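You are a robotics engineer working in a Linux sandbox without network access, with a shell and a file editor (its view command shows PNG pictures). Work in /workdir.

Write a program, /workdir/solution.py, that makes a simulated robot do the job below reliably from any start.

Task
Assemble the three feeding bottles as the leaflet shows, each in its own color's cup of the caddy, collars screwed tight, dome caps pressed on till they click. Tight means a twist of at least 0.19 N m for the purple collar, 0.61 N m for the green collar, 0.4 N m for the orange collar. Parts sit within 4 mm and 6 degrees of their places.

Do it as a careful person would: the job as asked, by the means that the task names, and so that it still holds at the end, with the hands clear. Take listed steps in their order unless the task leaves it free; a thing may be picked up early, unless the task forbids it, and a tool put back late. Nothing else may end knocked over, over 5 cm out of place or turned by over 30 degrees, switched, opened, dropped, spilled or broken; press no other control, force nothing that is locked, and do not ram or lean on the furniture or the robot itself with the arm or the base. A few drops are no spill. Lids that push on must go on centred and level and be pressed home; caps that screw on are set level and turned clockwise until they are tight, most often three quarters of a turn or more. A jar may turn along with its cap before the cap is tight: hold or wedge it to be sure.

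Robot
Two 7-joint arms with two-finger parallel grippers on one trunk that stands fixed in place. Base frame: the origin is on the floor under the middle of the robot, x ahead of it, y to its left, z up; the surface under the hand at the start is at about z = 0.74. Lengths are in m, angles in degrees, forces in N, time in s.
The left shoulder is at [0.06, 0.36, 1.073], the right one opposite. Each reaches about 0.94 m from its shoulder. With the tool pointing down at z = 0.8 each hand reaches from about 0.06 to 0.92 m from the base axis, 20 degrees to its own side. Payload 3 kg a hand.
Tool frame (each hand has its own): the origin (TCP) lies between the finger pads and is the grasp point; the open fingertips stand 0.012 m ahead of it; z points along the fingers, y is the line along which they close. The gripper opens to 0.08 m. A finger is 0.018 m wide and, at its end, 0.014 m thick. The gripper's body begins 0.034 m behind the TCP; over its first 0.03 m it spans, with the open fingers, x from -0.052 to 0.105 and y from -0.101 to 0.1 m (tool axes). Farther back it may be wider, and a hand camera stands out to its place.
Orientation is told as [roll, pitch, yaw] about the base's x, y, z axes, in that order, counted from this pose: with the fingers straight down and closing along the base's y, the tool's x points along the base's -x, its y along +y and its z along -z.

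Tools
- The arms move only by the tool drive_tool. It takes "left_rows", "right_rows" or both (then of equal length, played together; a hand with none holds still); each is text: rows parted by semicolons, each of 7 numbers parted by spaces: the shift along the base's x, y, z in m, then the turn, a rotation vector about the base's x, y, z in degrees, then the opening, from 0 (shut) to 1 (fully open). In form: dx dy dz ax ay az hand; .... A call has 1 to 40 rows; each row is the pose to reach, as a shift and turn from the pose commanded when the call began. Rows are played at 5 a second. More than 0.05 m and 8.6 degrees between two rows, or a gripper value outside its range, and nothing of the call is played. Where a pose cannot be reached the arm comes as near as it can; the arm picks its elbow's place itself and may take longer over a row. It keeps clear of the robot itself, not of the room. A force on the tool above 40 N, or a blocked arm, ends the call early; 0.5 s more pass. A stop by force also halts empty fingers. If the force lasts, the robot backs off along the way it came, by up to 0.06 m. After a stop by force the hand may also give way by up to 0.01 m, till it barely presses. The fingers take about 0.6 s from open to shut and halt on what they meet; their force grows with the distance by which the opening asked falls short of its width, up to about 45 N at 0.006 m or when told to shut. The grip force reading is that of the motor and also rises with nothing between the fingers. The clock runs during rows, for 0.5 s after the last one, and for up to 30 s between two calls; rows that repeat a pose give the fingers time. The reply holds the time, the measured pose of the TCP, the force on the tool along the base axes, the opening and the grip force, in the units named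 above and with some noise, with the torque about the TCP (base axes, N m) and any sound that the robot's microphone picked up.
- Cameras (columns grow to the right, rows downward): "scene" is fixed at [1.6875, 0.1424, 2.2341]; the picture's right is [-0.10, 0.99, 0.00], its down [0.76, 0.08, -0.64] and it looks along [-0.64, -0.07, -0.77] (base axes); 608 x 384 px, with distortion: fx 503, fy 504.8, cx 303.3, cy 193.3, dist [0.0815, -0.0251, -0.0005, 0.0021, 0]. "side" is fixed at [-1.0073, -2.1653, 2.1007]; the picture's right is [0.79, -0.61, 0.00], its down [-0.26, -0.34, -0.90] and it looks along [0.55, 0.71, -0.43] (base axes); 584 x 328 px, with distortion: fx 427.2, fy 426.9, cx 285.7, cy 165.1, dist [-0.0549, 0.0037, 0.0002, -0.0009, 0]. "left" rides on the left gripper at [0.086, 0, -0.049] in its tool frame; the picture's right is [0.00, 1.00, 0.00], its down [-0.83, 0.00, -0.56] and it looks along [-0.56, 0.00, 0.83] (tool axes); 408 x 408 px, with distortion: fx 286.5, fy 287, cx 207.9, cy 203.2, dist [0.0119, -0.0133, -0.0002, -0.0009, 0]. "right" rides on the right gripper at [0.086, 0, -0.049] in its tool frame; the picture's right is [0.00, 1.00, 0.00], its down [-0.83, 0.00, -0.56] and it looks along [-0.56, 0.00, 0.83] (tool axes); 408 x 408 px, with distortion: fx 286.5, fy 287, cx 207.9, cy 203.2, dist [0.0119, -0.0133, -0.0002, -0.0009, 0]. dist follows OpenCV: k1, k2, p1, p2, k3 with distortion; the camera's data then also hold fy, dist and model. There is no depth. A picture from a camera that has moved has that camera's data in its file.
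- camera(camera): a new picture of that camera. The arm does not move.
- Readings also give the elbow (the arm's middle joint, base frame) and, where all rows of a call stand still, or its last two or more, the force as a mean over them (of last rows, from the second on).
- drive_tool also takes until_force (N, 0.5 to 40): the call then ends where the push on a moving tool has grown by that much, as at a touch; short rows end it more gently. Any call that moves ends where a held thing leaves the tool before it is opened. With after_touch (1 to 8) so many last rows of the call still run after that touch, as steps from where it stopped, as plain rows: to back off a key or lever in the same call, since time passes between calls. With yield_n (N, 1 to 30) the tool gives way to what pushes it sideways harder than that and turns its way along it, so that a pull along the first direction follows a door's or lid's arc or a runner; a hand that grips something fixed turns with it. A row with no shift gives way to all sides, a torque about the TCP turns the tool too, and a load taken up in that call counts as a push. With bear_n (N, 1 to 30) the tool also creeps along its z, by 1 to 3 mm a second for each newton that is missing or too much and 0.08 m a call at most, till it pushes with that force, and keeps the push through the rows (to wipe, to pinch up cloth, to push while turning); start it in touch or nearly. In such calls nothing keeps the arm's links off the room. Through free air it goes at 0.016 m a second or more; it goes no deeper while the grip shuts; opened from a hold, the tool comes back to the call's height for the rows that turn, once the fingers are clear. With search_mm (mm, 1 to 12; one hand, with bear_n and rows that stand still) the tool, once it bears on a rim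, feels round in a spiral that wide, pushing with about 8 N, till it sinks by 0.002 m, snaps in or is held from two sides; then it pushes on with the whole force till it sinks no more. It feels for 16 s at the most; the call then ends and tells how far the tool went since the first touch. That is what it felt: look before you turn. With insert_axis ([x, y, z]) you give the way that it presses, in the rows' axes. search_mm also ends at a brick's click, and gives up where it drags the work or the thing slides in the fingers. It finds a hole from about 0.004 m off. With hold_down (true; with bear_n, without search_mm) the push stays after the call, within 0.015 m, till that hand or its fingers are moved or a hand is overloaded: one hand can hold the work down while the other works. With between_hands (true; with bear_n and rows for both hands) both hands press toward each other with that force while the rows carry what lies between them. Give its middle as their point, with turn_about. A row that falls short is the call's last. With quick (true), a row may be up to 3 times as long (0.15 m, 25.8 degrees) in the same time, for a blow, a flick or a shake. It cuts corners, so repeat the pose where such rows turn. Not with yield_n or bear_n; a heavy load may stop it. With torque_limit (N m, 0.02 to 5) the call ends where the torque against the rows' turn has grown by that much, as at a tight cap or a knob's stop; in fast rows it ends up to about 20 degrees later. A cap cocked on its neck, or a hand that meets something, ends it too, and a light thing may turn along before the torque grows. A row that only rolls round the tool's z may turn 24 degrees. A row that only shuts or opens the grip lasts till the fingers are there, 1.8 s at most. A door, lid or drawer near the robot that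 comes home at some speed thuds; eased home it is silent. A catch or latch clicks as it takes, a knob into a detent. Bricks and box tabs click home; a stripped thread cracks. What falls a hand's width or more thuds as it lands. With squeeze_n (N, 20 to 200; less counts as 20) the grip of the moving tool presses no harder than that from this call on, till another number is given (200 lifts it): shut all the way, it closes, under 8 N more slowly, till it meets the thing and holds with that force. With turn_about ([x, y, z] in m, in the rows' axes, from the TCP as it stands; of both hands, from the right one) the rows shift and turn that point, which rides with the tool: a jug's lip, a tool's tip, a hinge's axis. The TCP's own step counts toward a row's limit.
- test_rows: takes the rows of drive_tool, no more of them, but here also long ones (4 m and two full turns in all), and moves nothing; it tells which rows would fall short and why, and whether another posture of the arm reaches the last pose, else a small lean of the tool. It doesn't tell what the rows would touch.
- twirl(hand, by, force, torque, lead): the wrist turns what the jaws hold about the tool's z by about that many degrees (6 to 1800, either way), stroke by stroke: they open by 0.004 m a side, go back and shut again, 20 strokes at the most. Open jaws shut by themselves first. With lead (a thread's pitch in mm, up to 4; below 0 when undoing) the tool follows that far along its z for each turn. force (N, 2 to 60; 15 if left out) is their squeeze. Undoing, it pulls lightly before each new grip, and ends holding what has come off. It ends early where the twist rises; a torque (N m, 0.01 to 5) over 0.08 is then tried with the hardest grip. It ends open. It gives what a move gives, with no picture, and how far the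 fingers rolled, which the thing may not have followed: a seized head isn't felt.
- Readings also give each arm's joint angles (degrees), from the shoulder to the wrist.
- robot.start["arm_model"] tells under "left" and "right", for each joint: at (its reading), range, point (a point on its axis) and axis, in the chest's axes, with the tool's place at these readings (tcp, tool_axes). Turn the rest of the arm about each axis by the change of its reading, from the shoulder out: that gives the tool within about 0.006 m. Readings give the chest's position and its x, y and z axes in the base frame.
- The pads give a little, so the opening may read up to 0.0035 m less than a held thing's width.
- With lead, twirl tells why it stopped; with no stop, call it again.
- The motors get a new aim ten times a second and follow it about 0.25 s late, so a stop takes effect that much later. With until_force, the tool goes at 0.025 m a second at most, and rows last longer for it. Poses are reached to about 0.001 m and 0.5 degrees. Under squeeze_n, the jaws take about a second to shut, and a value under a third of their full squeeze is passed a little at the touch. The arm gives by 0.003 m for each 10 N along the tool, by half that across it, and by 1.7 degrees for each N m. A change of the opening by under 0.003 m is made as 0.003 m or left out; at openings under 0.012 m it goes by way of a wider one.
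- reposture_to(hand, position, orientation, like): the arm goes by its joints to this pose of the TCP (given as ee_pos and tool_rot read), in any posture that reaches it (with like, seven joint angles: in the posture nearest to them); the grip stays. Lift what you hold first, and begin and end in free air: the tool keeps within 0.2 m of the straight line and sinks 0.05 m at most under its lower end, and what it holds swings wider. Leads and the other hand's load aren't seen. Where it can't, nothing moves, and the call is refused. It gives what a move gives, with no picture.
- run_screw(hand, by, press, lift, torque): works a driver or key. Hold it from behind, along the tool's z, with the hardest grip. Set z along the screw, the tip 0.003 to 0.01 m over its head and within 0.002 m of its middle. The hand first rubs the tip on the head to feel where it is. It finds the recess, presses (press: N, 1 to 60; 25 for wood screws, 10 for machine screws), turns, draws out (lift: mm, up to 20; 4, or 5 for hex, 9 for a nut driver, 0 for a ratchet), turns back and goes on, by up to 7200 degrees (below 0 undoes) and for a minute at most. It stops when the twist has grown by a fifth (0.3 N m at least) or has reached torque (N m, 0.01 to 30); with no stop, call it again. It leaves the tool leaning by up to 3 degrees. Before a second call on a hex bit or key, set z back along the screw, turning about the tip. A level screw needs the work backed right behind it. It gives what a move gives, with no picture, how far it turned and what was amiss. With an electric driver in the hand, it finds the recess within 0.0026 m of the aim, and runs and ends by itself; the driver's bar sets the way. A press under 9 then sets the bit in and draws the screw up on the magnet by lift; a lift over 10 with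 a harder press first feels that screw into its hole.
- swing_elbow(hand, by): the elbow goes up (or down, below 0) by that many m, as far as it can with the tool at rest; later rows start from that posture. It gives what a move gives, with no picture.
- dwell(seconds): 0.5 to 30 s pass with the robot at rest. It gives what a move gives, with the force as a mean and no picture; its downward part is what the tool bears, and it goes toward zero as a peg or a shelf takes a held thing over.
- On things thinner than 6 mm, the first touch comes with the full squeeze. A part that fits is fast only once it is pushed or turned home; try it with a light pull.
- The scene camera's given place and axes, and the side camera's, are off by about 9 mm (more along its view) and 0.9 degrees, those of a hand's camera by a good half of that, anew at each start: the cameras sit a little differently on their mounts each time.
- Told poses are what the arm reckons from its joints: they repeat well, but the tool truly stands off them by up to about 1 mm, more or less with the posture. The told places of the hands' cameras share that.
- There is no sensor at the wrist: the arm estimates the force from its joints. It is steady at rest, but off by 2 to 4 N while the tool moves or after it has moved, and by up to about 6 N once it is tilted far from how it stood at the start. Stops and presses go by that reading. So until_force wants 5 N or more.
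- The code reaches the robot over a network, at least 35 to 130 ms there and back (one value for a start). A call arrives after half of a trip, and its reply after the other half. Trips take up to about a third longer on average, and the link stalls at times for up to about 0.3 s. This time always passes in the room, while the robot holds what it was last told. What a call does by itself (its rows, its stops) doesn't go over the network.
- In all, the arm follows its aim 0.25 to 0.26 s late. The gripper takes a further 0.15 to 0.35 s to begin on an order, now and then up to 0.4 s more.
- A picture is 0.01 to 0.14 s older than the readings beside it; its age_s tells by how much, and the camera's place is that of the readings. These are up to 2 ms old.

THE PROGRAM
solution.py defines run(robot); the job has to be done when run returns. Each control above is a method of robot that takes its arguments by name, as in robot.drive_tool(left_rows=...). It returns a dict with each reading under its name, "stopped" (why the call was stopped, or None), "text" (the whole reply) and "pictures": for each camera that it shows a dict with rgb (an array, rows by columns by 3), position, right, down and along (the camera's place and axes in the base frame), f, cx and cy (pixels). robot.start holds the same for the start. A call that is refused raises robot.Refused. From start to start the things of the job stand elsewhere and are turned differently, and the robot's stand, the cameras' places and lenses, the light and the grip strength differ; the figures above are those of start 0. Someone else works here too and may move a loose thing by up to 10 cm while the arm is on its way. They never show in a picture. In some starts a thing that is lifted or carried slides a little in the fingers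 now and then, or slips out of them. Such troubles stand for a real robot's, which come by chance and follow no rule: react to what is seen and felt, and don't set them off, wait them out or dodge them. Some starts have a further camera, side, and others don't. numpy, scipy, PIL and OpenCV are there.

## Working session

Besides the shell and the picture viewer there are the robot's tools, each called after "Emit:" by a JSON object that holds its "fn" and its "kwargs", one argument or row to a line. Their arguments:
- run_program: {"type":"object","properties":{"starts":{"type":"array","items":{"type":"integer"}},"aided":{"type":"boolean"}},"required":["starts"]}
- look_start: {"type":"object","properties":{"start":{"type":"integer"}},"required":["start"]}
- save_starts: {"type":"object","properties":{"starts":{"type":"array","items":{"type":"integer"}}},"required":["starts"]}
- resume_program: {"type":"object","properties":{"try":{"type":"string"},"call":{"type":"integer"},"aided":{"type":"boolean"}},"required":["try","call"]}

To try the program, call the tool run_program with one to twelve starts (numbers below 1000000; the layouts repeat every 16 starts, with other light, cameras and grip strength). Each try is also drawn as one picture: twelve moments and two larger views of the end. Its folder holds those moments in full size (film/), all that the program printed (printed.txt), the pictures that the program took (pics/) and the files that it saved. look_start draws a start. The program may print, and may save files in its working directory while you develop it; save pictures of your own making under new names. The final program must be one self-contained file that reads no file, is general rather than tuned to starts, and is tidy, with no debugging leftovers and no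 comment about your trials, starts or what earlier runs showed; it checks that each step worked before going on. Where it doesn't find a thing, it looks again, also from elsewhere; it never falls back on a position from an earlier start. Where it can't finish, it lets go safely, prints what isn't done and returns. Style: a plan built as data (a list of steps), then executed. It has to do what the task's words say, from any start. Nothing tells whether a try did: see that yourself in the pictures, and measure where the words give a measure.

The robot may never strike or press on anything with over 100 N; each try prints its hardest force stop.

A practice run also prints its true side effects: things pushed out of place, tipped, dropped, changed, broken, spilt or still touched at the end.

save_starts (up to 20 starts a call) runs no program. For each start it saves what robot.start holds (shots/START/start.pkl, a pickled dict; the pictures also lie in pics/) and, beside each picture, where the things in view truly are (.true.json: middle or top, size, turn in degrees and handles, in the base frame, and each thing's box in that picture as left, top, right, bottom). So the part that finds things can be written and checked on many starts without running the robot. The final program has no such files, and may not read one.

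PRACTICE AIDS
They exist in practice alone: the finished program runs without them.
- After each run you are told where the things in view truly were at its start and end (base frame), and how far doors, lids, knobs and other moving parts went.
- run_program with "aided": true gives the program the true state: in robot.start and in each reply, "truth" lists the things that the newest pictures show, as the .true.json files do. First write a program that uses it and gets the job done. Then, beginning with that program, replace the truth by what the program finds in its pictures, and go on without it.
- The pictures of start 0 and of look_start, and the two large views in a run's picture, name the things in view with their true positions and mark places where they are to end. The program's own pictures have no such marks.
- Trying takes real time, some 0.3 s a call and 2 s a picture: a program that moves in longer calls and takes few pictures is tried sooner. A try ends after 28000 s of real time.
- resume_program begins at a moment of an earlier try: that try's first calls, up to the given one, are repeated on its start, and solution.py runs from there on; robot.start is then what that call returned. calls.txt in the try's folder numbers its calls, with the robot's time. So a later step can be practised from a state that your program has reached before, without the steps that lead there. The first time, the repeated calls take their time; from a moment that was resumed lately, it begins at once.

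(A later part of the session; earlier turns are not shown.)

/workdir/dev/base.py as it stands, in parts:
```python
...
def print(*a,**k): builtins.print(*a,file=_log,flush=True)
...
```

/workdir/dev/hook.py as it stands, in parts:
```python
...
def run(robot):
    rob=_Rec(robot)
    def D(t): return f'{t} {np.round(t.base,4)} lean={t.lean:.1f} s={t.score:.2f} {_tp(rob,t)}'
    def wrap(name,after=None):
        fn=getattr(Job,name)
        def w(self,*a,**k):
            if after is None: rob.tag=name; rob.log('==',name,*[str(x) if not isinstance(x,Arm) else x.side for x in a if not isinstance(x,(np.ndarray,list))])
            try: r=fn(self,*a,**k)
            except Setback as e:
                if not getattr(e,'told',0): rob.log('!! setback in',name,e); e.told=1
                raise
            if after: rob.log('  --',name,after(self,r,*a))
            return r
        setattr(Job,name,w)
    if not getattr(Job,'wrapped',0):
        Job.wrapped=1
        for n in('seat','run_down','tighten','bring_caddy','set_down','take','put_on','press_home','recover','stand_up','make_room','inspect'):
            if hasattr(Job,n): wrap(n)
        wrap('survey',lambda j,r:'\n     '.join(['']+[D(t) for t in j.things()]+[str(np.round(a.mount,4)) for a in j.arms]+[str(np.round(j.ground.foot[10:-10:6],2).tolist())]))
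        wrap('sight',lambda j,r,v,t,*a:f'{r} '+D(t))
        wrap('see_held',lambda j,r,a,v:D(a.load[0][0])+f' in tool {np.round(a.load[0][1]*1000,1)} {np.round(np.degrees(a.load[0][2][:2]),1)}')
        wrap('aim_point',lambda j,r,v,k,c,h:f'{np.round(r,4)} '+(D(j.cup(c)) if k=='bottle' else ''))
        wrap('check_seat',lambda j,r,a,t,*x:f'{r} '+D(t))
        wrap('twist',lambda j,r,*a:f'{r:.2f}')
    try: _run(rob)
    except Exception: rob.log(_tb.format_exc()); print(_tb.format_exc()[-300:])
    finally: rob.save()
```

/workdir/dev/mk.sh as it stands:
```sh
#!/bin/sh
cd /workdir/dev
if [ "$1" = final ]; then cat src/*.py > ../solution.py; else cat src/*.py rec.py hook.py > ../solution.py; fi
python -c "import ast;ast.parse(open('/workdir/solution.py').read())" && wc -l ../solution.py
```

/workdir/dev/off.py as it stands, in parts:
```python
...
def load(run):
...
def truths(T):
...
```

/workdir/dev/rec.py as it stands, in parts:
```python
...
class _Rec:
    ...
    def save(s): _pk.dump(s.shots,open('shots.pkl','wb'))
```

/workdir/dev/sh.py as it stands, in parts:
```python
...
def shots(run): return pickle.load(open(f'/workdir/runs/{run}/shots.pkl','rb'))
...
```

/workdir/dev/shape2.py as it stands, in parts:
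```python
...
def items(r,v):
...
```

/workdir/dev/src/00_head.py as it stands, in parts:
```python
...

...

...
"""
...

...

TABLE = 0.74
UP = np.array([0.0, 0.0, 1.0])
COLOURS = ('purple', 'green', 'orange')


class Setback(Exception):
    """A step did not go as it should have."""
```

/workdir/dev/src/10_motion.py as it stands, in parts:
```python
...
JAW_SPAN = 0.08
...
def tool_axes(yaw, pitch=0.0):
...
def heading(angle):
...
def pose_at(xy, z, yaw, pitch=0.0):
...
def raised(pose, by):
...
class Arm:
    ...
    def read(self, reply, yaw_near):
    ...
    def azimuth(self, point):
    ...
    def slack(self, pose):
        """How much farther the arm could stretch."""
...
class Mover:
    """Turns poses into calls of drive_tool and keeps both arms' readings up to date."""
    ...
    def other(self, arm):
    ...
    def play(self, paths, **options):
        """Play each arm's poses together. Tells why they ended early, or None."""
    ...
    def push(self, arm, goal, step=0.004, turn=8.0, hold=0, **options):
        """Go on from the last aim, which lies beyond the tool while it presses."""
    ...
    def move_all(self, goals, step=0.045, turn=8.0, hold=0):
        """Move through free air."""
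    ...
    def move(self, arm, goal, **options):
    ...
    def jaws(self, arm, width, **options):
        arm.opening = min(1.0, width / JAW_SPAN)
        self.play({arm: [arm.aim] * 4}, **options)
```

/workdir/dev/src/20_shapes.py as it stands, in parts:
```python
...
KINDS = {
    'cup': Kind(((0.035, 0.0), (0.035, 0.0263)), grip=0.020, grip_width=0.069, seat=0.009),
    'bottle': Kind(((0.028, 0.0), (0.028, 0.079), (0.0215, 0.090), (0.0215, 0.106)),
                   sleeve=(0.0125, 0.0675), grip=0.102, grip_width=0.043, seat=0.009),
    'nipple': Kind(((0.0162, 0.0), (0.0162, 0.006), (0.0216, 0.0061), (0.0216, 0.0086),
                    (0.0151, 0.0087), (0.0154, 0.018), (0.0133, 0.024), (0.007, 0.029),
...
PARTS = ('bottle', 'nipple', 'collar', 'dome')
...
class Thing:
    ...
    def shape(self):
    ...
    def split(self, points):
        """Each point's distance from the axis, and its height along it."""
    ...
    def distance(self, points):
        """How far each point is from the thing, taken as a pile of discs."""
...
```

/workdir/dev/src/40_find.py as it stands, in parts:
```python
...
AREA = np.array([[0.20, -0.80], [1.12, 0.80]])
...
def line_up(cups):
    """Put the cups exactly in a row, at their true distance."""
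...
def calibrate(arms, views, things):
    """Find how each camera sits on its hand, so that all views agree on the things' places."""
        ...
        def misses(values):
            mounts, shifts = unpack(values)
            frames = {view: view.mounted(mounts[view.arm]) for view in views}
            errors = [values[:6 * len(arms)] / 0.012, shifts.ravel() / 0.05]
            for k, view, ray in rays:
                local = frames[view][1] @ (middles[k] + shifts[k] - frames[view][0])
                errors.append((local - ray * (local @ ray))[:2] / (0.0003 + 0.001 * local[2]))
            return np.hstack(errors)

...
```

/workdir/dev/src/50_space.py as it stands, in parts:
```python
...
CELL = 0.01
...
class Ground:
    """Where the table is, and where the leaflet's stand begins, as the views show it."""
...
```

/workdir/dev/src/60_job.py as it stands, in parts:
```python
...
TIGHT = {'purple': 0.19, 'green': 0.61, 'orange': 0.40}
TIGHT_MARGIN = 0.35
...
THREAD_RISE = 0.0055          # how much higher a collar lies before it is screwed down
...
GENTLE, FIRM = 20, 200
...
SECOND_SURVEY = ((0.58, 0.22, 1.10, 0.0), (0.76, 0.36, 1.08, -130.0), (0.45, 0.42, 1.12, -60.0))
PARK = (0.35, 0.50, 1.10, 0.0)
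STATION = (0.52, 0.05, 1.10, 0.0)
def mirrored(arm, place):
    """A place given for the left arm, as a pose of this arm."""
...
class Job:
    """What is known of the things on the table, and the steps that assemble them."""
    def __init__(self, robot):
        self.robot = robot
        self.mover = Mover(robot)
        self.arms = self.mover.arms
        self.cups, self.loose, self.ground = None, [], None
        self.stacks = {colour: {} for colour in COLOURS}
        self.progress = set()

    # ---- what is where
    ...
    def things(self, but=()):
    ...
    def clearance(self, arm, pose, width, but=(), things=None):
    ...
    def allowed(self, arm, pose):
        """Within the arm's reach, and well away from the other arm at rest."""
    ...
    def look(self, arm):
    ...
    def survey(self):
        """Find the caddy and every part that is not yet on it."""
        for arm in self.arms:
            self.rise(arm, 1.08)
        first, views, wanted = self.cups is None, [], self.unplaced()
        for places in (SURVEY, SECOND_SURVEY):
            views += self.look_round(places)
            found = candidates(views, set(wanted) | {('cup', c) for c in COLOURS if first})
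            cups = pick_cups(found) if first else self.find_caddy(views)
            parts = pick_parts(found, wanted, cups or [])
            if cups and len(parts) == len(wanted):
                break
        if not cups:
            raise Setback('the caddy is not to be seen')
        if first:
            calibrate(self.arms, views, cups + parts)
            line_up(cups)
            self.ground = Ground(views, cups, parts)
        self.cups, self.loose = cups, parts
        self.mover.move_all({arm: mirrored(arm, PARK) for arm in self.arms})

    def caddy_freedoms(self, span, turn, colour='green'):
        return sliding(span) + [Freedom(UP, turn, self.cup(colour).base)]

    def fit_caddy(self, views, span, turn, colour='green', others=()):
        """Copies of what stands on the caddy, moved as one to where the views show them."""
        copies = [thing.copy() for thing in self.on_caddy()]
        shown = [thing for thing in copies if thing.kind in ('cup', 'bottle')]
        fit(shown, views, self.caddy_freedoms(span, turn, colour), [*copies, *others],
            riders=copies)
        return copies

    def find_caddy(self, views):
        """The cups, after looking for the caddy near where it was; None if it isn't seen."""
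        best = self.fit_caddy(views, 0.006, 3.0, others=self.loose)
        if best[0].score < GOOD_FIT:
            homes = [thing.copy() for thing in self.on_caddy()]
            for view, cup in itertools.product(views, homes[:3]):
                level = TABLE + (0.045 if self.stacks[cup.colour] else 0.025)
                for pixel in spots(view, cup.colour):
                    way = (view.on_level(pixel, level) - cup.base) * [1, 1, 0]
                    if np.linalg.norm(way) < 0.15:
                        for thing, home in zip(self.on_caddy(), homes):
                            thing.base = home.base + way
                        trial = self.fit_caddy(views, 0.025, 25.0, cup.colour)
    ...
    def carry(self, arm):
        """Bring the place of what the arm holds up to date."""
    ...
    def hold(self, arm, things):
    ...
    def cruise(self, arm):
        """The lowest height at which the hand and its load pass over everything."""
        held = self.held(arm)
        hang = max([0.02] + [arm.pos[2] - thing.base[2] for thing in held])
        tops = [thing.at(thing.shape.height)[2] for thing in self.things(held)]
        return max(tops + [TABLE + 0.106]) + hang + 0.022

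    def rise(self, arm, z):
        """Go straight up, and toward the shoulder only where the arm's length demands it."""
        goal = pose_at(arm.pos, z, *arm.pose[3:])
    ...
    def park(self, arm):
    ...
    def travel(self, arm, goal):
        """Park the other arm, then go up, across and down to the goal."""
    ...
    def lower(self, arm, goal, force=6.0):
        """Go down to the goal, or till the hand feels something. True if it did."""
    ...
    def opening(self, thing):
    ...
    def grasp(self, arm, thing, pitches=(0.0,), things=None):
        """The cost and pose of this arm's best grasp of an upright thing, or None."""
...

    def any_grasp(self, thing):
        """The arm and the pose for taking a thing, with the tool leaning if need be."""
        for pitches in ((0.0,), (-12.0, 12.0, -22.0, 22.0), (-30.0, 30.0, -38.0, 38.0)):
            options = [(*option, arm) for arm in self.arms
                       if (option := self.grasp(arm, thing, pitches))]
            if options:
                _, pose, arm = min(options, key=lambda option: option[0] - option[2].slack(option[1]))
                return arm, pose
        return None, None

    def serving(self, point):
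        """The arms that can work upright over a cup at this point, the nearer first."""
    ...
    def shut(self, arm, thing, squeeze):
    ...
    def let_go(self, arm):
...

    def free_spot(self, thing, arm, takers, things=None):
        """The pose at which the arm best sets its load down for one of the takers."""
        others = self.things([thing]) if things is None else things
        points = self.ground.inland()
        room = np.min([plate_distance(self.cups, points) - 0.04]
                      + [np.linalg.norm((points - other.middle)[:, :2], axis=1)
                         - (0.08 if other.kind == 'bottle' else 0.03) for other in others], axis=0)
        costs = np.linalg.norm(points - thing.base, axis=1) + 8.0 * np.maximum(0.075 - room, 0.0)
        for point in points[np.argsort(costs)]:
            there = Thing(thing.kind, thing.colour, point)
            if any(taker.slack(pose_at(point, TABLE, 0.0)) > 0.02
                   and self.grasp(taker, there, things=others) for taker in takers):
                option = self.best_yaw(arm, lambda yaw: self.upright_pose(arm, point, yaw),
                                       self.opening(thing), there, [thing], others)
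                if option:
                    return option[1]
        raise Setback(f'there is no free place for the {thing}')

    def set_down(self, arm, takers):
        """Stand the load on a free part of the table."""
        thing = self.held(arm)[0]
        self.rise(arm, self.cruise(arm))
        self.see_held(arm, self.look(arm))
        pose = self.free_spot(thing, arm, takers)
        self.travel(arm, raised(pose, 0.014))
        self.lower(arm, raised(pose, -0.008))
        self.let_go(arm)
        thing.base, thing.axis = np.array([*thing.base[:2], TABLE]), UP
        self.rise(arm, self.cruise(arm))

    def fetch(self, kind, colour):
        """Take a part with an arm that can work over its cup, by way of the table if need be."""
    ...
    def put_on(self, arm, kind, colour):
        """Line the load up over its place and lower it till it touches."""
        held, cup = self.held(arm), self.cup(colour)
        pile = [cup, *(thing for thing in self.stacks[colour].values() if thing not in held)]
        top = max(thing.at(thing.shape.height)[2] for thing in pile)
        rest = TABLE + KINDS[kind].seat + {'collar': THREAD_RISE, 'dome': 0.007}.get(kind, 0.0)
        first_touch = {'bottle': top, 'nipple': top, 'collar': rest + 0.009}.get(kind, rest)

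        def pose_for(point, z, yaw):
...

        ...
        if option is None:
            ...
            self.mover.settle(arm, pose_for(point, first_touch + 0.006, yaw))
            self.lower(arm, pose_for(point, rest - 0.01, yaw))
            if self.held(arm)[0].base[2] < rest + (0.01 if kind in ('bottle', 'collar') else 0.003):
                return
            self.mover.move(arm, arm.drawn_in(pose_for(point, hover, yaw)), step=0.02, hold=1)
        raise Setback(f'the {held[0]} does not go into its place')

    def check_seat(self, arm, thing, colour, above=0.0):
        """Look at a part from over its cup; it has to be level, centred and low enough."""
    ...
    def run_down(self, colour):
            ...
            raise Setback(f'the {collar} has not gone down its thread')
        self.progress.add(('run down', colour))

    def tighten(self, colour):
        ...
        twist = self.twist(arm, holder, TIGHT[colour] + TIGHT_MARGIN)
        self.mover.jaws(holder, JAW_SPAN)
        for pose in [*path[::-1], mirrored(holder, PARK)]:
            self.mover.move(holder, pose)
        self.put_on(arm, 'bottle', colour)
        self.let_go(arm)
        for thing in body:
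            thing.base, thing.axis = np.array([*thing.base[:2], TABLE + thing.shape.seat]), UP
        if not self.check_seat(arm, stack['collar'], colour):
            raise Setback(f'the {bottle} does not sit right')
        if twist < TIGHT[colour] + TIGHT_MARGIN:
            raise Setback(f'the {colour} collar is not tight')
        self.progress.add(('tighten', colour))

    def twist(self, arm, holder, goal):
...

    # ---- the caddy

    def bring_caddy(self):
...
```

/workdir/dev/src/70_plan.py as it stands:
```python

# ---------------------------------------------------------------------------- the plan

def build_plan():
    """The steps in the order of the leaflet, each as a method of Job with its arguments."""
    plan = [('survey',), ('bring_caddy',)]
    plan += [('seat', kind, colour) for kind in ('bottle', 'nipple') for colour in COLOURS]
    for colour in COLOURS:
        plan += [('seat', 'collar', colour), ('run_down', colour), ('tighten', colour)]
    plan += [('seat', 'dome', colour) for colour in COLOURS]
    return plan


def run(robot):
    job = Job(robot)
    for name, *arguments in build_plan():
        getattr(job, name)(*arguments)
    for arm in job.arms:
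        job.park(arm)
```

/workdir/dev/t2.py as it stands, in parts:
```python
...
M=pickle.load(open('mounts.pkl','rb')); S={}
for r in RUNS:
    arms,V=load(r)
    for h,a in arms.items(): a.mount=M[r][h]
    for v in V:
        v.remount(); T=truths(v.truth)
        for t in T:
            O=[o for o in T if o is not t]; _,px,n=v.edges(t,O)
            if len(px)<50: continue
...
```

```bash
cd /workdir/dev && cat > e10.py <<'EOF'

def run(robot):
    robot=_Rec(robot)
    m=Mover(robot); holder,arm=m.arms
    def P(t):
        T=robot.camera(camera='right')['truth']; b=[x for x in T if 'orange feeding' in x['name']][0]
        print(t,b['centre'],b['tilt'],b['yaw'],holder.pos,holder.force,arm.force)
    P('start')
    way=-75.; grip=np.array([*(np.array([0.5205,-0.0497,1.0228])-0.003*heading(way)),way,-90.]); back=np.array([*heading(way),0,0])
    path=[raised(grip-0.15*back,0.05)+[0,0,0,0,45.],grip-0.10*back]
    holder.opening=1
    for p in path: m.move(holder,p); P('path')
    m.move(holder,grip,step=0.02,hold=1); P('at')
    robot.camera(camera='left')
    m.jaws(holder,0.,squeeze_n=200); P('shut')
    m.push(arm,arm.aim-[0,0,0,4,0],hold=3); P('twist')
    m.push(arm,arm.aim+[0,0,0,2.7,0],hold=1); P('back')
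    m.jaws(holder,0.08); P('open')
    for p in path[::-1]: m.move(holder,p); P('path')
    m.move(holder,pose_at((0.35,0.5),1.1,0)); P('park')
    m.move(arm,pose_at((0.70,-0.078),1.0335,29),hold=1); P('over')
    robot.save()
EOF
cat src/00_head.py src/10_motion.py rec.py e10.py > ../solution.py; sed -n '410,414p' ../runs/021_start1/calls.txt | cut -c1-120
```

```text
410 603.5 s drive_tool
411 605.2 s drive_tool
412 605.3 s camera
413 608.3 s drive_tool
414 611.5 s drive_tool
```

Emit:
{"fn": "resume_program", "kwargs": {
  "try": "021_start1",
  "call": 411,
  "aided": true
}}

```text
start 1: the program ran to its end; ended at 628 s after 24 calls; force stops 0; side effects: fb orange collar is still touched; picture: runs/022_start1/film.png
truly, at the start (base frame, m): bottle caddy middle [0.713, 0.005, 0.758], turned -101.0 degrees; purple feeding bottle middle [0.601, 0.236, 0.793], turned -83.0 degrees; bottle nipple middle [0.44, -0.191, 0.762], turned -79.0 degrees; green feeding bottle middle [0.677, -0.269, 0.793], turned -176.0 degrees; bottle nipple middle [0.556, -0.012, 0.762], turned 144.0 degrees; orange feeding bottle middle [0.737, 0.198, 0.793], turned -93.0 degrees; bottle nipple middle [0.629, -0.177, 0.762], turned 44.0 degrees; purple collar middle [0.53, -0.211, 0.752], turned -79.0 degrees; purple dome cap middle [0.442, 0.124, 0.76], turned 144.0 degrees; green collar middle [0.498, 0.229, 0.752], turned -3.0 degrees; green dome cap middle [0.726, -0.179, 0.76], turned -27.0 degrees; orange collar middle [0.764, -0.329, 0.752], turned -59.0 degrees; orange dome cap middle [0.6, 0.088, 0.76], turned -15.0 degrees; leaflet middle [0.902, 0.075, 0.873], turned -88.0 degrees
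truly, at the end (base frame, m): bottle caddy middle [0.713, 0.007, 0.758], turned -102.0 degrees; purple feeding bottle middle [0.73, 0.09, 0.802], turned 61.0 degrees; bottle nipple middle [0.702, -0.078, 1.04], turned 78.0 degrees; green feeding bottle middle [0.714, 0.007, 0.802], turned 2.0 degrees; bottle nipple middle [0.73, 0.091, 0.872], turned -56.0 degrees; orange feeding bottle middle [0.697, -0.082, 0.971], turned 24.0 degrees; bottle nipple middle [0.715, 0.008, 0.872], turned -137.0 degrees; purple collar middle [0.73, 0.09, 0.856], turned -170.0 degrees; purple dome cap middle [0.442, 0.124, 0.76], turned 144.0 degrees; green collar middle [0.714, 0.007, 0.856], turned -153.0 degrees; green dome cap middle [0.726, -0.179, 0.76], turned -27.0 degrees; orange collar middle [0.701, -0.078, 1.024], turned -113.0 degrees; orange dome cap middle [0.6, 0.088, 0.76], turned -15.0 degrees; leaflet middle [0.902, 0.075, 0.873], turned -88.0 degrees
start [0.521, -0.051, 1.036] 1 -7.0 [0.3515 0.4994 1.0999] [3.1 0.2 0.2] [-1.3 -1.7 -0.7]
path [0.521, -0.051, 1.036] 1 -7.0 [0.4805 0.0978 1.0727] [-0.8  1.8  0.5] [-0.4 -0.1 -0.7]
path [0.521, -0.051, 1.036] 1 -7.0 [0.4931 0.05   1.0217] [-3.6  3.  -0.8] [-1.9 -0.5 -0.6]
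at [0.521, -0.05, 1.036] 1 -7.0 [ 0.52   -0.0465  1.0236] [-2.2  3.   0.5] [ 1.  -0.8 -0.2]
shut [0.521, -0.051, 1.036] 1 -7.0 [ 0.52   -0.0465  1.0235] [-1.8  3.   0.8] [ 1.2 -0.7 -0.1]
twist [0.521, -0.05, 1.036] 1 -7.0 [ 0.5201 -0.0461  1.0235] [-3.   3.7  0.2] [-0.9  0.8  1.1]
back [0.521, -0.05, 1.036] 1 -7.0 [ 0.5202 -0.046   1.0236] [-3.5  2.5  0.2] [-1.4 -0.9 -0.9]
open [0.516, -0.051, 1.036] 6 -6.0 [ 0.52   -0.0462  1.0237] [-3.3  2.5 -0.1] [-0.9 -1.3  0.4]
path [0.516, -0.051, 1.036] 6 -6.0 [0.4931 0.0502 1.0231] [-3.1  2.  -0.9] [-0.8  0.  -0.4]
path [0.516, -0.051, 1.036] 5 -6.0 [0.4806 0.0977 1.0718] [ 1.2 -0.6 -1.5] [ 0.5 -0.6 -0.1]
park [0.516, -0.051, 1.036] 5 -6.0 [0.3499 0.5003 1.1007] [ 2.   1.6 -0.7] [ 0.4 -0.2 -0.3]
over [0.697, -0.082, 0.971] 6 24.0 [0.3508 0.5003 1.1005] [0.  0.3 0.3] [ 1.2 -2.1 -0.9]
```

```bash
cd /workdir/dev && cat > e10.py <<'EOF'

def run(robot):
    robot=_Rec(robot)
    m=Mover(robot); holder,arm=m.arms
    def P(t):
        T=robot.camera(camera='right')['truth']; b=[x for x in T if 'orange feeding' in x['name']][0]
        print(t,b['centre'],b['tilt'],b['yaw'],holder.pos,holder.width,holder.force,arm.force,arm.width)
    way=-75.; grip=np.array([*(np.array([0.5205,-0.0497,1.0228])-0.003*heading(way)),way,-90.]); back=np.array([*heading(way),0,0])
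    path=[raised(grip-0.15*back,0.05)+[0,0,0,0,45.],grip-0.10*back]
    holder.opening=1
    for p in path: m.move(holder,p)
    m.move(holder,grip,step=0.02,hold=1); P('at')
    for variant in range(3):
        m.jaws(holder,0.,squeeze_n=200); P('shut')
        m.push(arm,arm.aim-[0,0,0,4,0],hold=3)
        m.push(arm,arm.aim+[0,0,0,2.7,0],hold=1)
        if variant==0: m.jaws(holder,0.,squeeze_n=20); P('soft')
        if variant<2:
            for w in (0.058,0.064,0.08): m.jaws(holder,w); P(f'open {w}')
        else: m.jaws(holder,0.08); P('open')
        robot.camera(camera='left')
    robot.save()
EOF
cat src/00_head.py src/10_motion.py rec.py e10.py > ../solution.py
```

```text
(no output)
```

Emit:
{"fn": "resume_program", "kwargs": {
  "try": "021_start1",
  "call": 411,
  "aided": true
}}

```text
start 1: the program ran to its end; ended at 639 s after 35 calls; force stops 0; side effects: fb orange collar is still touched; picture: runs/023_start1/film.png
truly, at the start (base frame, m): bottle caddy middle [0.713, 0.005, 0.758], turned -101.0 degrees; purple feeding bottle middle [0.601, 0.236, 0.793], turned -83.0 degrees; bottle nipple middle [0.44, -0.191, 0.762], turned -79.0 degrees; green feeding bottle middle [0.677, -0.269, 0.793], turned -176.0 degrees; bottle nipple middle [0.556, -0.012, 0.762], turned 144.0 degrees; orange feeding bottle middle [0.737, 0.198, 0.793], turned -93.0 degrees; bottle nipple middle [0.629, -0.177, 0.762], turned 44.0 degrees; purple collar middle [0.53, -0.211, 0.752], turned -79.0 degrees; purple dome cap middle [0.442, 0.124, 0.76], turned 144.0 degrees; green collar middle [0.498, 0.229, 0.752], turned -3.0 degrees; green dome cap middle [0.726, -0.179, 0.76], turned -27.0 degrees; orange collar middle [0.764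, -0.329, 0.752], turned -59.0 degrees; orange dome cap middle [0.6, 0.088, 0.76], turned -15.0 degrees; leaflet middle [0.902, 0.075, 0.873], turned -88.0 degrees
truly, at the end (base frame, m): bottle caddy middle [0.713, 0.007, 0.758], turned -102.0 degrees; purple feeding bottle middle [0.73, 0.09, 0.802], turned 61.0 degrees; bottle nipple middle [0.519, -0.05, 1.106], turned 49.0 degrees; green feeding bottle middle [0.714, 0.007, 0.802], turned 2.0 degrees; bottle nipple middle [0.73, 0.091, 0.872], turned -56.0 degrees; orange feeding bottle middle [0.519, -0.051, 1.036], turned -5.0 degrees; bottle nipple middle [0.715, 0.008, 0.872], turned -137.0 degrees; purple collar middle [0.73, 0.09, 0.856], turned -170.0 degrees; purple dome cap middle [0.442, 0.124, 0.76], turned 144.0 degrees; green collar middle [0.714, 0.007, 0.856], turned -153.0 degrees; green dome cap middle [0.726, -0.179, 0.76], turned -27.0 degrees; orange collar middle [0.52, -0.05, 1.089], turned -142.0 degrees; orange dome cap middle [0.6, 0.088, 0.76], turned -15.0 degrees; leaflet middle [0.902, 0.075, 0.873], turned -88.0 degrees
at [0.521, -0.051, 1.036] 1 -7.0 [ 0.5197 -0.0467  1.0232] 0.08 [-2.3  3.8  1.2] [ 0.7  0.5 -1.3] 0.0529
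shut [0.52, -0.051, 1.036] 1 -7.0 [ 0.5197 -0.0467  1.023 ] 0.0546 [-2.3  2.7  0.7] [ 0.1  0.3 -1.4] 0.0529
soft [0.521, -0.051, 1.036] 1 -6.0 [ 0.5199 -0.0466  1.0229] 0.0548 [-2.4  3.  -1.5] [-0.6 -0.8  0. ] 0.0525
open 0.058 [0.52, -0.051, 1.036] 1 -6.0 [ 0.5198 -0.0466  1.0228] 0.058 [-3.7  2.7  0.8] [-0.1  0.2 -1.1] 0.0525
open 0.064 [0.52, -0.051, 1.036] 1 -6.0 [ 0.5198 -0.0466  1.0228] 0.0638 [-3.5  2.6  0.9] [-0.4  0.3 -1. ] 0.0525
open 0.08 [0.52, -0.051, 1.036] 1 -6.0 [ 0.5198 -0.0466  1.0228] 0.0798 [-3.5  2.7  0.9] [-0.2  0.1 -1.1] 0.0525
shut [0.52, -0.051, 1.036] 1 -6.0 [ 0.5196 -0.0467  1.0227] 0.0546 [-4.4  3.7  0.4] [-0.4 -0.5 -0.8] 0.0525
open 0.058 [0.52, -0.051, 1.036] 1 -5.0 [ 0.5198 -0.0467  1.0225] 0.0578 [-3.   3.   0.7] [-1.2 -1.1  0.1] 0.0525
open 0.064 [0.52, -0.051, 1.036] 1 -5.0 [ 0.5197 -0.0467  1.0225] 0.0636 [-3.   3.   0.7] [-1.2 -1.2  0. ] 0.0525
open 0.08 [0.52, -0.051, 1.036] 1 -5.0 [ 0.5197 -0.0467  1.0225] 0.0798 [-3.   3.1  0.7] [-1.3 -1.3  0. ] 0.0525
shut [0.52, -0.051, 1.036] 1 -5.0 [ 0.5197 -0.0467  1.0228] 0.0546 [-2.   3.   0.6] [-0.7 -0.9  0.6] 0.0525
open [0.519, -0.051, 1.036] 2 -5.0 [ 0.5196 -0.0468  1.0229] 0.0796 [-3.4  3.4 -0.2] [-0.3 -0.2  0.3] 0.0521
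```

```bash
cd /workdir/dev && python - <<'EOF'
p='src/60_job.py'; s=open(p).read()

# calibration from near views
s=s.replace('''        if first:
            calibrate(self.arms, views, cups + parts)
            line_up(cups)
            self.ground = Ground(views, cups, parts)
        self.cups, self.loose = cups, parts
        self.mover.move_all({arm: mirrored(arm, PARK) for arm in self.arms})
''','''        self.cups, self.loose = cups, parts
        self.mover.move_all({arm: mirrored(arm, PARK) for arm in self.arms})
        if first:
            calibrate(self.arms, views, cups + parts)
            self.ground = Ground(views, cups, parts)
            close = [view for arm in self.arms for view in self.look_closely(arm)]
            calibrate(self.arms, views + close, cups + parts)
            line_up(cups)

    def look_closely(self, arm):
        """Views of one thing from three sides, as low as the hand may go, for the calibration."""
        poses = [pose_at(thing.base, CLOSE_LOOK_Z, 0.0) for thing in self.loose + self.cups]
        costs = [abs(arm.slack(pose) - 0.15) - 0.3 * (thing.kind == 'bottle')
                 + (arm.slack(pose) < 0.03 or not self.allowed(arm, pose))
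                 + (self.ground.distance(pose[:3]) < 0.13)
                 for thing, pose in zip(self.loose + self.cups, poses)]
        pose, views = poses[int(np.argmin(costs))], []
        for turn in (60.0, -45.0, -150.0):
            pose[3] = arm.azimuth(pose) + arm.sign * turn
            if views:
                self.mover.move(arm, pose, turn=20.0, hold=2)
            else:
                self.travel(arm, pose)
            views.append(self.look(arm))
        return views
''')
s=s.replace("PARK = (0.35","CLOSE_LOOK_Z = TABLE + 0.15\nPARK = (0.35")

# gentle release
s=s.replace('''        held = self.held(arm)
        self.mover.jaws(arm, arm.width + 0.016)
        arm.load = []
        for thing in held:
            thing.pinch = None
        return held
''','''        for thing in self.held(arm):
            thing.pinch = None
        arm.load = []
        self.mover.release(arm, arm.width + 0.016)
''')
s=s.replace("        self.mover.jaws(holder, JAW_SPAN)\n","        self.mover.release(holder, JAW_SPAN)\n")

# push a bottle on once it is inside its cup
s=s.replace('''            self.lower(arm, pose_for(point, rest - 0.01, yaw))
''','''            self.lower(arm, pose_for(point, rest - 0.01, yaw))
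            for _ in range(3):
                if kind == 'bottle' and rest + 0.004 < self.held(arm)[0].base[2] < top - 0.005:
                    self.lower(arm, pose_for(point, rest - 0.006, yaw), 15.0)
''')
s=s.replace("rest + (0.01 if kind in ('bottle', 'collar') else 0.003):","rest + {'bottle': 0.006, 'collar': 0.01}.get(kind, 0.003):")

s=s.replace('''        self.let_go(arm)
        if not self.check_seat(arm, thing, colour, THREAD_RISE if kind == 'collar' else 0.0):
            raise Setback(f'the {thing} does not sit right')
''','''        grip = arm.aim
        self.let_go(arm)
        if not self.check_seat(arm, thing, colour, THREAD_RISE if kind == 'collar' else 0.0):
            self.lower(arm, grip)
            self.shut(arm, thing, GENTLE)
            self.hold(arm, [thing])
            raise Setback(f'the {thing} does not sit right')
''')
s=s.replace("        self.progress.add(('run down', colour))\n","").replace("        self.progress.add(('tighten', colour))\n","").replace("        self.progress = set()\n","")

s=s.replace('''    # ---- the caddy
''','''    # ---- making room, and getting out of trouble

    def finished_pile(self):
        """The caddy as it will stand in the end."""
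        return self.cups + [Thing(kind, cup.colour, np.array([*cup.base[:2], TABLE + KINDS[kind].seat]))
                            for cup in self.cups for kind in PARTS]

    def make_room(self):
        """Move aside the small parts that the hand could not take beside the assembled bottles."""
        small = [thing for thing in self.loose if thing.kind != 'bottle']
        for thing in small:
            later = self.finished_pile() + [other for other in small if other is not thing]
            if self.any_grasp(thing, later)[0] is None:
                arm, pose = self.any_grasp(thing)
                if arm:
                    self.take(arm, thing, pose)
                    self.set_down(arm, self.arms)

    def free_hand(self, arm):
        """Put down what the arm still holds, or open the fingers, and lift the hand clear."""
        held = self.held(arm)
        if held and arm.width > 0.015:
            if held[0] in self.loose:
                self.set_down(arm, self.arms)
            else:
                self.put_back(arm, held[0].colour)
        elif held or arm.opening == 0.0:
            self.let_go(arm)
        self.park(arm)

    def recover(self):
        """After a setback: empty both hands and look for everything anew."""
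        for arm in sorted(self.arms, key=lambda arm: len(arm.load)):
            self.free_hand(arm)
        self.survey()

    # ---- the caddy
''')
s=s.replace('''    def any_grasp(self, thing):''','''    def any_grasp(self, thing, things=None):''')
s=s.replace("if (option := self.grasp(arm, thing, pitches))]","if (option := self.grasp(arm, thing, pitches, things))]")
s=s.replace('''    def free_spot(self, thing, arm, takers, things=None):
        """The pose at which the arm best sets its load down for one of the takers."""
        others = self.things([thing]) if things is None else things
''','''    def free_spot(self, thing, arm, takers):
        """The pose at which the arm best sets its load down for one of the takers."""
        others = self.finished_pile() + [other for other in self.loose if other is not thing]
''')
s=s.replace('''        self.put_on(arm, 'bottle', colour)
        self.let_go(arm)
        for thing in body:
            thing.base, thing.axis = np.array([*thing.base[:2], TABLE + thing.shape.seat]), UP
        if not self.check_seat(arm, stack['collar'], colour):
            raise Setback(f'the {bottle} does not sit right')
        if twist < TIGHT[colour] + TIGHT_MARGIN:
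            raise Setback(f'the {colour} collar is not tight')
''','''        self.put_back(arm, colour)
        if twist < TIGHT[colour] + TIGHT_MARGIN:
            raise Setback(f'the {colour} collar is not tight')

    def put_back(self, arm, colour):
        stack = self.stacks[colour]
        self.put_on(arm, 'bottle', colour)
        self.let_go(arm)
        for thing in stack.values():
            thing.base, thing.axis = np.array([*thing.base[:2], TABLE + thing.shape.seat]), UP
        if not self.check_seat(arm, stack['collar'], colour):
            raise Setback(f'the {colour} bottle does not sit right')
''')
open(p,'w').write(s)

p='src/10_motion.py'; s=open(p).read()
s=s.replace('''        self.play({arm: [arm.aim] * 4}, **options)
''','''        self.play({arm: [arm.aim] * 4}, **options)

    def release(self, arm, width):
        """Open a little first, since fingers that spring wide open jolt what they held."""
        self.jaws(arm, arm.width + 0.004)
        self.jaws(arm, width)
''')
open(p,'w').write(s)

p='src/40_find.py'; s=open(p).read()
s=s.replace("(0.0003 + 0.001 * local[2])","(0.002 * local[2])")
open(p,'w').write(s)

open('src/70_plan.py','w').write('''
# ---------------------------------------------------------------------------- the plan

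ATTEMPTS = 4


@dataclass(frozen=True)
class Step:
    aim: str                  # what is true once the step is done
    action: str               # the method of Job that does it
    arguments: tuple = ()
    colour: str = None        # the bottle whose later steps build on it


def build_plan():
    """The steps in the order of the leaflet."""
    def seat(kind, colour):
        return Step(f'{kind} on the {colour} cup', 'seat', (kind, colour), colour)

    plan = [Step('caddy within reach', 'bring_caddy')]
    for colour in COLOURS:
        plan += [Step(f'room round the {colour} cup', 'make_room'), seat('bottle', colour)]
    plan += [seat('nipple', colour) for colour in COLOURS]
    for colour in COLOURS:
        plan += [seat('collar', colour),
                 Step(f'{colour} collar screwed down', 'run_down', (colour,), colour),
                 Step(f'{colour} collar tight', 'tighten', (colour,), colour)]
    plan += [seat('dome', colour) for colour in COLOURS]
    return plan


def attempt(job, aim, action, *arguments):
    """Run one action of the job. True if it worked."""
    try:
        getattr(job, action)(*arguments)
    except (Setback, job.robot.Refused) as trouble:
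        print(f'{aim}: {trouble}')
        return False
    return True


def run(robot):
    job, plan, undone = Job(robot), build_plan(), []
    if not any(attempt(job, 'looking round', 'survey') for _ in range(2)):
        print('Not done: everything.')
        return
    for step in plan:
        if step.colour and any(other.colour == step.colour for other in undone):
            undone.append(step)
            continue
        for _ in range(ATTEMPTS):
            if attempt(job, step.aim, step.action, *step.arguments):
                break
            any(attempt(job, 'recovering', 'recover') for _ in range(2))
        else:
            undone.append(step)
    for arm in job.arms:
        attempt(job, 'clearing the hands', 'free_hand', arm)
    print('Not done: ' + '; '.join(step.aim for step in undone) if undone else 'Done.')
''')
EOF
sed -i "s/'recover','stand_up','make_room','inspect'/'recover','stand_up','inspect'/" hook.py
./mk.sh
cat > plan.py <<'EOF'
# planning only, with true places
from off import *
import json
class R:
    Refused=Exception
    def __init__(s,n): s.start=pickle.load(open(f'/workdir/shots/{n}/start.pkl','rb'))
class G(Ground):
    def __init__(s,leaf):
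        s.xs,s.ys=(np.arange(lo,hi,CELL) for lo,hi in AREA.T)
        s.cells=np.stack(np.meshgrid(s.xs,s.ys,[TABLE],indexing='ij'),-1)[:,:,0]
        c=np.array(leaf['centre']); al=heading(leaf['yaw']); n=np.cross(UP,al); n*=np.sign(n[0])
        f=c-n*0.0965; s.foot=np.where(np.abs(s.ys-f[1])<0.22,f[0]+(s.ys-f[1])*al[0]/al[1],1.05)
        s.top=(s.cells[...,0]>0.3)&(np.abs(s.cells[...,1])<0.55)&(s.cells[...,0]<s.foot[None])
for n in eval(sys.argv[1]):
    T={}
    for f in glob.glob(f'/workdir/shots/{n}/pics/*.true.json'):
        d=json.load(open(f)); d=d if isinstance(d,list) else d['things']
        for t in d: T[(t['name'],tuple(t.get('centre',t.get('middle'))))]=dict(t,centre=t.get('centre',t.get('middle')),tilt=0)
    T=list(T.values()); j=Job(R(n)); th=truths(T); j.cups=[t for t in th if t.kind=='cup']; j.loose=[t for t in th if t.kind!='cup']
    j.ground=G([t for t in T if t['name']=='leaflet'][0]); out=[]; t0=time.time()
    def take(arm,thing,pose,sq=0):
        out.append(f'{arm.side[0].upper()}:{thing}'+(f'@{pose[4]:.0f}' if pose[4] else '')+(f'(room {j.clearance(arm,pose,j.opening(thing),[thing])*1000:.0f})' if j.clearance(arm,pose,j.opening(thing),[thing])<0.008 else ''))
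        arm.pos=pose[:3]; arm.axes=tool_axes(*pose[3:]); arm.pose=pose; j.hold(arm,[thing])
    def set_down(arm,takers):
        thing=arm.load[0][0]; pose=j.free_spot(thing,arm,takers); arm.pos=pose[:3]; arm.axes=tool_axes(*pose[3:]); j.carry(arm); arm.load=[]; thing.axis=UP; thing.pinch=None
        out.append(f'->{thing.base[:2]}')
    j.take=take; j.set_down=set_down
    print(n,len(j.loose),[''.join(a.side[0] for a in j.serving(c.base)) for c in j.cups])
    if not all(j.serving(c.base) for c in j.cups): continue
    try:
        for kind in PARTS:
            for col in COLOURS:
                if kind=='bottle':
                    k=len(out); j.make_room()
                    if len(out)>k: out.insert(k,'ROOM')
                k=len(out); arm,th=j.fetch(kind,col); arm.load=[]; th.pinch=None
                if len(out)==k+1 and 'room' not in out[-1]: out.pop()
                j.loose.remove(th); th.base=np.array([*j.cup(col).base[:2],TABLE+th.shape.seat]); j.stacks[col][kind]=th
    except Setback as e: out.append(f'!! {e}')
    print('    ',' '.join(out),f'{time.time()-t0:.0f}s')
EOF
ls ../shots/0 ../shots/0/pics; head -c 600 ../shots/0/pics/*scene*.true.json; python plan.py "range(16)"
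```

```text
1549 ../solution.py
../shots/0:
pics
start.pkl

../shots/0/pics:
000_left.json
000_left.png
000_left.true.json
000_right.json
000_right.png
000_right.true.json
000_scene.json
000_scene.png
000_scene.true.json
000_side.json
000_side.png
000_side.true.json
{"time_s": 0.0, "things": [{"name": "bottle caddy", "centre": [0.682, -0.078, 0.758], "size": [0.26, 0.086, 0.036], "yaw": -102.0, "tilt": 0, "foot_top_z": [0.74, 0.775], "box": [236, 219, 312, 256]}, {"name": "purple feeding bottle", "centre": [0.669, 0.267, 0.793], "size": [0.056, 0.056, 0.106], "yaw": 149.0, "tilt": 0, "foot_top_z": [0.74, 0.846], "box": [363, 220, 381, 250]}, {"name": "bottle nipple", "centre": [0.441, -0.01, 0.762], "size": [0.043, 0.043, 0.045], "yaw": -59.0, "tilt": 0, "foot_top_z": [0.74, 0.785], "box": [295, 180, 306, 192]}, {"name": "green feeding bottle", "centre": Traceback (most recent call last):
  File "/workdir/dev/plan.py", line 20, in <module>
    j.ground=G([t for t in T if t['name']=='leaflet'][0]); out=[]; t0=time.time()
               ~~~~~~~~~~~~~~~~~~~~~~~~~~~~~~~~~~~~~~^^^
IndexError: list index out of range
```

```bash
cd /workdir/dev && python - <<'EOF'
import json,glob
for n in range(16):
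    N={}
    for f in glob.glob(f'/workdir/shots/{n}/pics/*.true.json'):
        for t in json.load(open(f))['things']: N[(t['name'],tuple(t['centre']))]=t
    print(n,len(N),[(t['centre'],t['yaw']) for t in N.values() if 'leaf' in t['name'] or 'caddy' in t['name']])
EOF
grep -n -i leaf lay.py
```

```text
0 13 [([0.682, -0.078, 0.758], -102.0)]
1 14 [([0.713, 0.005, 0.758], -101.0), ([0.902, 0.075, 0.873], -88.0)]
2 13 [([0.853, 0.124, 0.758], 93.0)]
3 14 [([0.681, -0.172, 0.758], -84.0), ([0.915, -0.16, 0.873], -91.0)]
4 14 [([0.466, 0.156, 0.758], 134.0), ([0.895, 0.047, 0.873], -88.0)]
5 14 [([0.708, -0.162, 0.758], -86.0), ([0.914, -0.04, 0.873], -91.0)]
6 13 [([0.39, -0.136, 0.758], 30.0)]
7 14 [([0.715, -0.095, 0.758], -90.0), ([0.934, -0.022, 0.873], -93.0)]
8 14 [([0.723, -0.055, 0.758], 143.0), ([0.979, -0.06, 0.873], -91.0)]
9 13 [([0.754, -0.004, 0.758], -100.0)]
10 13 [([0.739, -0.014, 0.758], -101.0)]
11 13 [([0.63, -0.122, 0.758], -82.0)]
12 13 [([0.656, -0.051, 0.758], 0.0)]
13 13 [([0.69, -0.09, 0.758], -90.0)]
14 13 [([0.499, 0.056, 0.758], -179.0)]
15 13 [([0.685, -0.052, 0.758], -90.0)]
16:            if n in('bottle caddy','leaflet'):
19:                if n!='leaflet':
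```

```bash
cd /workdir/dev && python - <<'EOF'
s=open('plan.py').read()
s=s.replace("for n in eval(sys.argv[1]):","""LEAF={}
for r in RUNS:
    for sh in pickle.load(open(r+'/shots.pkl','rb')):
        for t in sh['truth'] or []:
            if t['name']=='leaflet': LEAF[int(r.split('start')[1])%16]=t
print({k:(v['centre'],v['yaw']) for k,v in LEAF.items()})
for n in eval(sys.argv[1]):""")
s=s.replace("G([t for t in T if t['name']=='leaflet'][0])","G(([t for t in T if t['name']=='leaflet']+[LEAF.get(n,dict(centre=[1.0,0,0.87],yaw=-90))])[0])")
open('plan.py','w').write(s)
EOF
python plan.py "range(16)"
```

```text
{2: ([1.022, 0.013, 0.873], -92.0), 13: ([0.927, -0.052, 0.873], -87.0), 8: ([0.979, -0.06, 0.873], -91.0), 9: ([0.975, -0.019, 0.873], -90.0), 11: ([0.967, -0.131, 0.873], -90.0), 14: ([0.948, 0.052, 0.873], -94.0), 15: ([0.917, -0.05, 0.873], -90.0), 0: ([0.918, 0.014, 0.873], -94.0), 3: ([0.915, -0.16, 0.873], -91.0), 4: ([0.895, 0.047, 0.873], -88.0), 5: ([0.914, -0.04, 0.873], -91.0), 6: ([0.925, -0.119, 0.873], -92.0)}
0 12 ['lr', 'rl', 'r']
     L:orange bottle ->[0.42 0.2 ] R:orange bottle R:purple collar@-12 ->[ 0.82 -0.26] R:purple collar 4s
1 12 ['l', 'lr', 'rl']
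      4s
2 12 ['', '', '']
3 12 ['rl', 'r', 'r']
     L:orange bottle@-12 ->[0.68 0.08] R:orange bottle 4s
4 12 ['lr', 'lr', 'l']
     R:nipple ->[ 0.54 -0.24] L:nipple R:orange collar ->[ 0.54 -0.24] L:orange collar 3s
5 12 ['rl', 'r', 'r']
     L:orange bottle ->[0.64 0.14] R:orange bottle 4s
6 12 ['rl', 'rl', 'rl']
      3s
7 12 ['rl', 'r', 'r']
     L:orange bottle ->[0.54 0.  ] R:orange bottle 4s
8 12 ['r', 'rl', 'rl']
     L:nipple@-12 ->[0.8 0.2] L:nipple L:purple dome ->[0.56 0.22] R:purple dome 3s
9 12 ['l', 'rl', 'r']
     R:purple collar ->[ 0.5  -0.24] L:purple collar R:orange collar@-22 ->[ 0.82 -0.32] R:orange collar 3s
10 12 ['l', 'rl', 'r']
     L:orange bottle ->[0.58 0.2 ] R:orange bottle R:green dome@-12 ->[ 0.82 -0.3 ] R:green dome 3s
11 12 ['rl', 'rl', 'r']
     R:green dome@-12 ->[ 0.8  -0.48] R:green dome 3s
12 12 ['rl', 'rl', 'rl']
      3s
13 12 ['rl', 'rl', 'r']
     ROOM R:nipple ->[ 0.82 -0.34] L:orange bottle ->[0.62 0.16] R:orange bottle 5s
14 12 ['lr', 'lr', 'lr']
     !! the green collar cannot be reached 3s
15 12 ['lr', 'rl', 'r']
     L:purple bottle@-12 ->[0.82 0.26] L:purple bottle L:orange bottle ->[0.4 0.2] R:orange bottle L:orange dome ->[0.54 0.24] R:orange dome 5s
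```

```bash
cd /workdir/dev && python - <<'EOF'
import json,glob
for n in (14,2):
    N={}
    for f in glob.glob(f'/workdir/shots/{n}/pics/*.true.json'):
        for t in json.load(open(f))['things']: N[(t['name'],tuple(t['centre']))]=t
    print(n,[(t['name'][:12],t['centre'][:2]) for t in N.values()])
EOF
sed -n 1,30p lay.py | head -5; ls ../runs/016_start158/ ../runs/016_start158/film | head -30
```

```text
14 [('bottle caddy', [0.499, 0.056]), ('purple feedi', [0.705, 0.183]), ('bottle nippl', [0.688, -0.183]), ('green feedin', [0.582, -0.187]), ('bottle nippl', [0.717, 0.048]), ('orange feedi', [0.731, 0.451]), ('bottle nippl', [0.744, -0.05]), ('purple colla', [0.751, -0.269]), ('purple dome ', [0.5, 0.189]), ('green collar', [0.93, 0.331]), ('green dome c', [0.768, -0.141]), ('orange colla', [0.583, -0.325]), ('orange dome ', [0.811, 0.348])]
2 [('bottle caddy', [0.853, 0.124]), ('purple feedi', [0.673, -0.052]), ('bottle nippl', [0.801, -0.319]), ('green feedin', [0.846, -0.233]), ('bottle nippl', [0.718, 0.056]), ('orange feedi', [0.584, 0.135]), ('bottle nippl', [0.726, -0.386]), ('purple colla', [0.501, 0.006]), ('purple dome ', [0.805, 0.385]), ('green collar', [0.675, 0.335]), ('green dome c', [0.651, -0.185]), ('orange colla', [0.719, -0.295]), ('orange dome ', [0.668, 0.152])]
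import json,glob,numpy as np,pickle,cv2
def things(s):
    T={}
    for f in glob.glob(f'/workdir/shots/{s}/pics/*.true.json'):
        for t in json.load(open(f))['things']:
../runs/016_start158/:
calls.txt
film
film.png
log.txt
pics
printed.txt
shots.pkl
solution.py

../runs/016_start158/film:
00_0s.png
01_6s.png
02_12s.png
03_20s.png
04_25s.png
05_32s.png
06_37s.png
07_42s.png
08_47s.png
09_54s.png
10_59s.png
11_59s.png
```

Emit:
{"fn": "run_program", "kwargs": {
  "starts": [1,0],
  "aided": true
}}

```text
start 1: the program ran to its end; ended at 31 s after 19 calls; force stops 0; side effects: none; picture: runs/024_start1/film.png
truly, at the start (base frame, m): bottle caddy middle [0.713, 0.005, 0.758], turned -101.0 degrees; purple feeding bottle middle [0.601, 0.236, 0.793], turned -83.0 degrees; bottle nipple middle [0.44, -0.191, 0.762], turned -79.0 degrees; green feeding bottle middle [0.677, -0.269, 0.793], turned -176.0 degrees; bottle nipple middle [0.556, -0.012, 0.762], turned 144.0 degrees; orange feeding bottle middle [0.737, 0.198, 0.793], turned -93.0 degrees; bottle nipple middle [0.629, -0.177, 0.762], turned 44.0 degrees; purple collar middle [0.53, -0.211, 0.752], turned -79.0 degrees; purple dome cap middle [0.442, 0.124, 0.76], turned 144.0 degrees; green collar middle [0.498, 0.229, 0.752], turned -3.0 degrees; green dome cap middle [0.726, -0.179, 0.76], turned -27.0 degrees; orange collar middle [0.764, -0.329, 0.752], turned -59.0 degrees; orange dome cap middle [0.6, 0.088, 0.76], turned -15.0 degrees; leaflet middle [0.902, 0.075, 0.873], turned -88.0 degrees
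truly, at the end (base frame, m): bottle caddy middle [0.713, 0.005, 0.758], turned -101.0 degrees; purple feeding bottle middle [0.601, 0.236, 0.793], turned -83.0 degrees; bottle nipple middle [0.44, -0.191, 0.762], turned -79.0 degrees; green feeding bottle middle [0.677, -0.269, 0.793], turned -176.0 degrees; bottle nipple middle [0.556, -0.012, 0.762], turned 144.0 degrees; orange feeding bottle middle [0.737, 0.198, 0.793], turned -93.0 degrees; bottle nipple middle [0.629, -0.177, 0.762], turned 44.0 degrees; purple collar middle [0.53, -0.211, 0.752], turned -79.0 degrees; purple dome cap middle [0.442, 0.124, 0.76], turned 144.0 degrees; green collar middle [0.498, 0.229, 0.752], turned -3.0 degrees; green dome cap middle [0.726, -0.179, 0.76], turned -27.0 degrees; orange collar middle [0.764, -0.329, 0.752], turned -59.0 degrees; orange dome cap middle [0.6, 0.088, 0.76], turned -15.0 degrees; leaflet middle [0.902, 0.075, 0.873], turned -88.0 degrees
looking round: row 1 steps farther than a row can; nothing moved
looking round: row 1 steps farther than a row can; nothing moved
Not done: everything.

start 0: the program ran to its end; ended at 28 s after 18 calls; force stops 0; side effects: none; picture: runs/024_start0/film.png
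truly, at the start (base frame, m): bottle caddy middle [0.682, -0.078, 0.758], turned -102.0 degrees; purple feeding bottle middle [0.669, 0.267, 0.793], turned 149.0 degrees; bottle nipple middle [0.441, -0.01, 0.762], turned -59.0 degrees; green feeding bottle middle [0.532, -0.329, 0.793], turned 37.0 degrees; bottle nipple middle [0.529, 0.16, 0.762], turned 173.0 degrees; orange feeding bottle middle [0.631, 0.386, 0.793], turned 165.0 degrees; bottle nipple middle [0.474, -0.155, 0.762], turned -87.0 degrees; purple collar middle [0.863, -0.267, 0.752], turned -164.0 degrees; purple dome cap middle [0.605, 0.172, 0.76], turned -12.0 degrees; green collar middle [0.708, 0.176, 0.752], turned -33.0 degrees; green dome cap middle [0.664, -0.326, 0.76], turned 128.0 degrees; orange collar middle [0.389, -0.326, 0.752], turned -81.0 degrees; orange dome cap middle [0.567, -0.058, 0.76], turned 15.0 degrees
truly, at the end (base frame, m): bottle caddy middle [0.682, -0.078, 0.758], turned -102.0 degrees; purple feeding bottle middle [0.669, 0.267, 0.793], turned 149.0 degrees; bottle nipple middle [0.441, -0.01, 0.762], turned -59.0 degrees; green feeding bottle middle [0.532, -0.329, 0.793], turned 37.0 degrees; bottle nipple middle [0.529, 0.16, 0.762], turned 173.0 degrees; orange feeding bottle middle [0.631, 0.386, 0.793], turned 165.0 degrees; bottle nipple middle [0.474, -0.155, 0.762], turned -87.0 degrees; purple collar middle [0.863, -0.267, 0.752], turned -164.0 degrees; purple dome cap middle [0.605, 0.172, 0.76], turned -12.0 degrees; green collar middle [0.708, 0.176, 0.752], turned -33.0 degrees; green dome cap middle [0.664, -0.326, 0.76], turned 128.0 degrees; orange collar middle [0.389, -0.326, 0.752], turned -81.0 degrees; orange dome cap middle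 [0.567, -0.058, 0.76], turned 15.0 degrees; leaflet middle [0.918, 0.014, 0.873], turned -94.0 degrees
looking round: row 1 steps farther than a row can; nothing moved
looking round: row 1 steps farther than a row can; nothing moved
Not done: everything.
```

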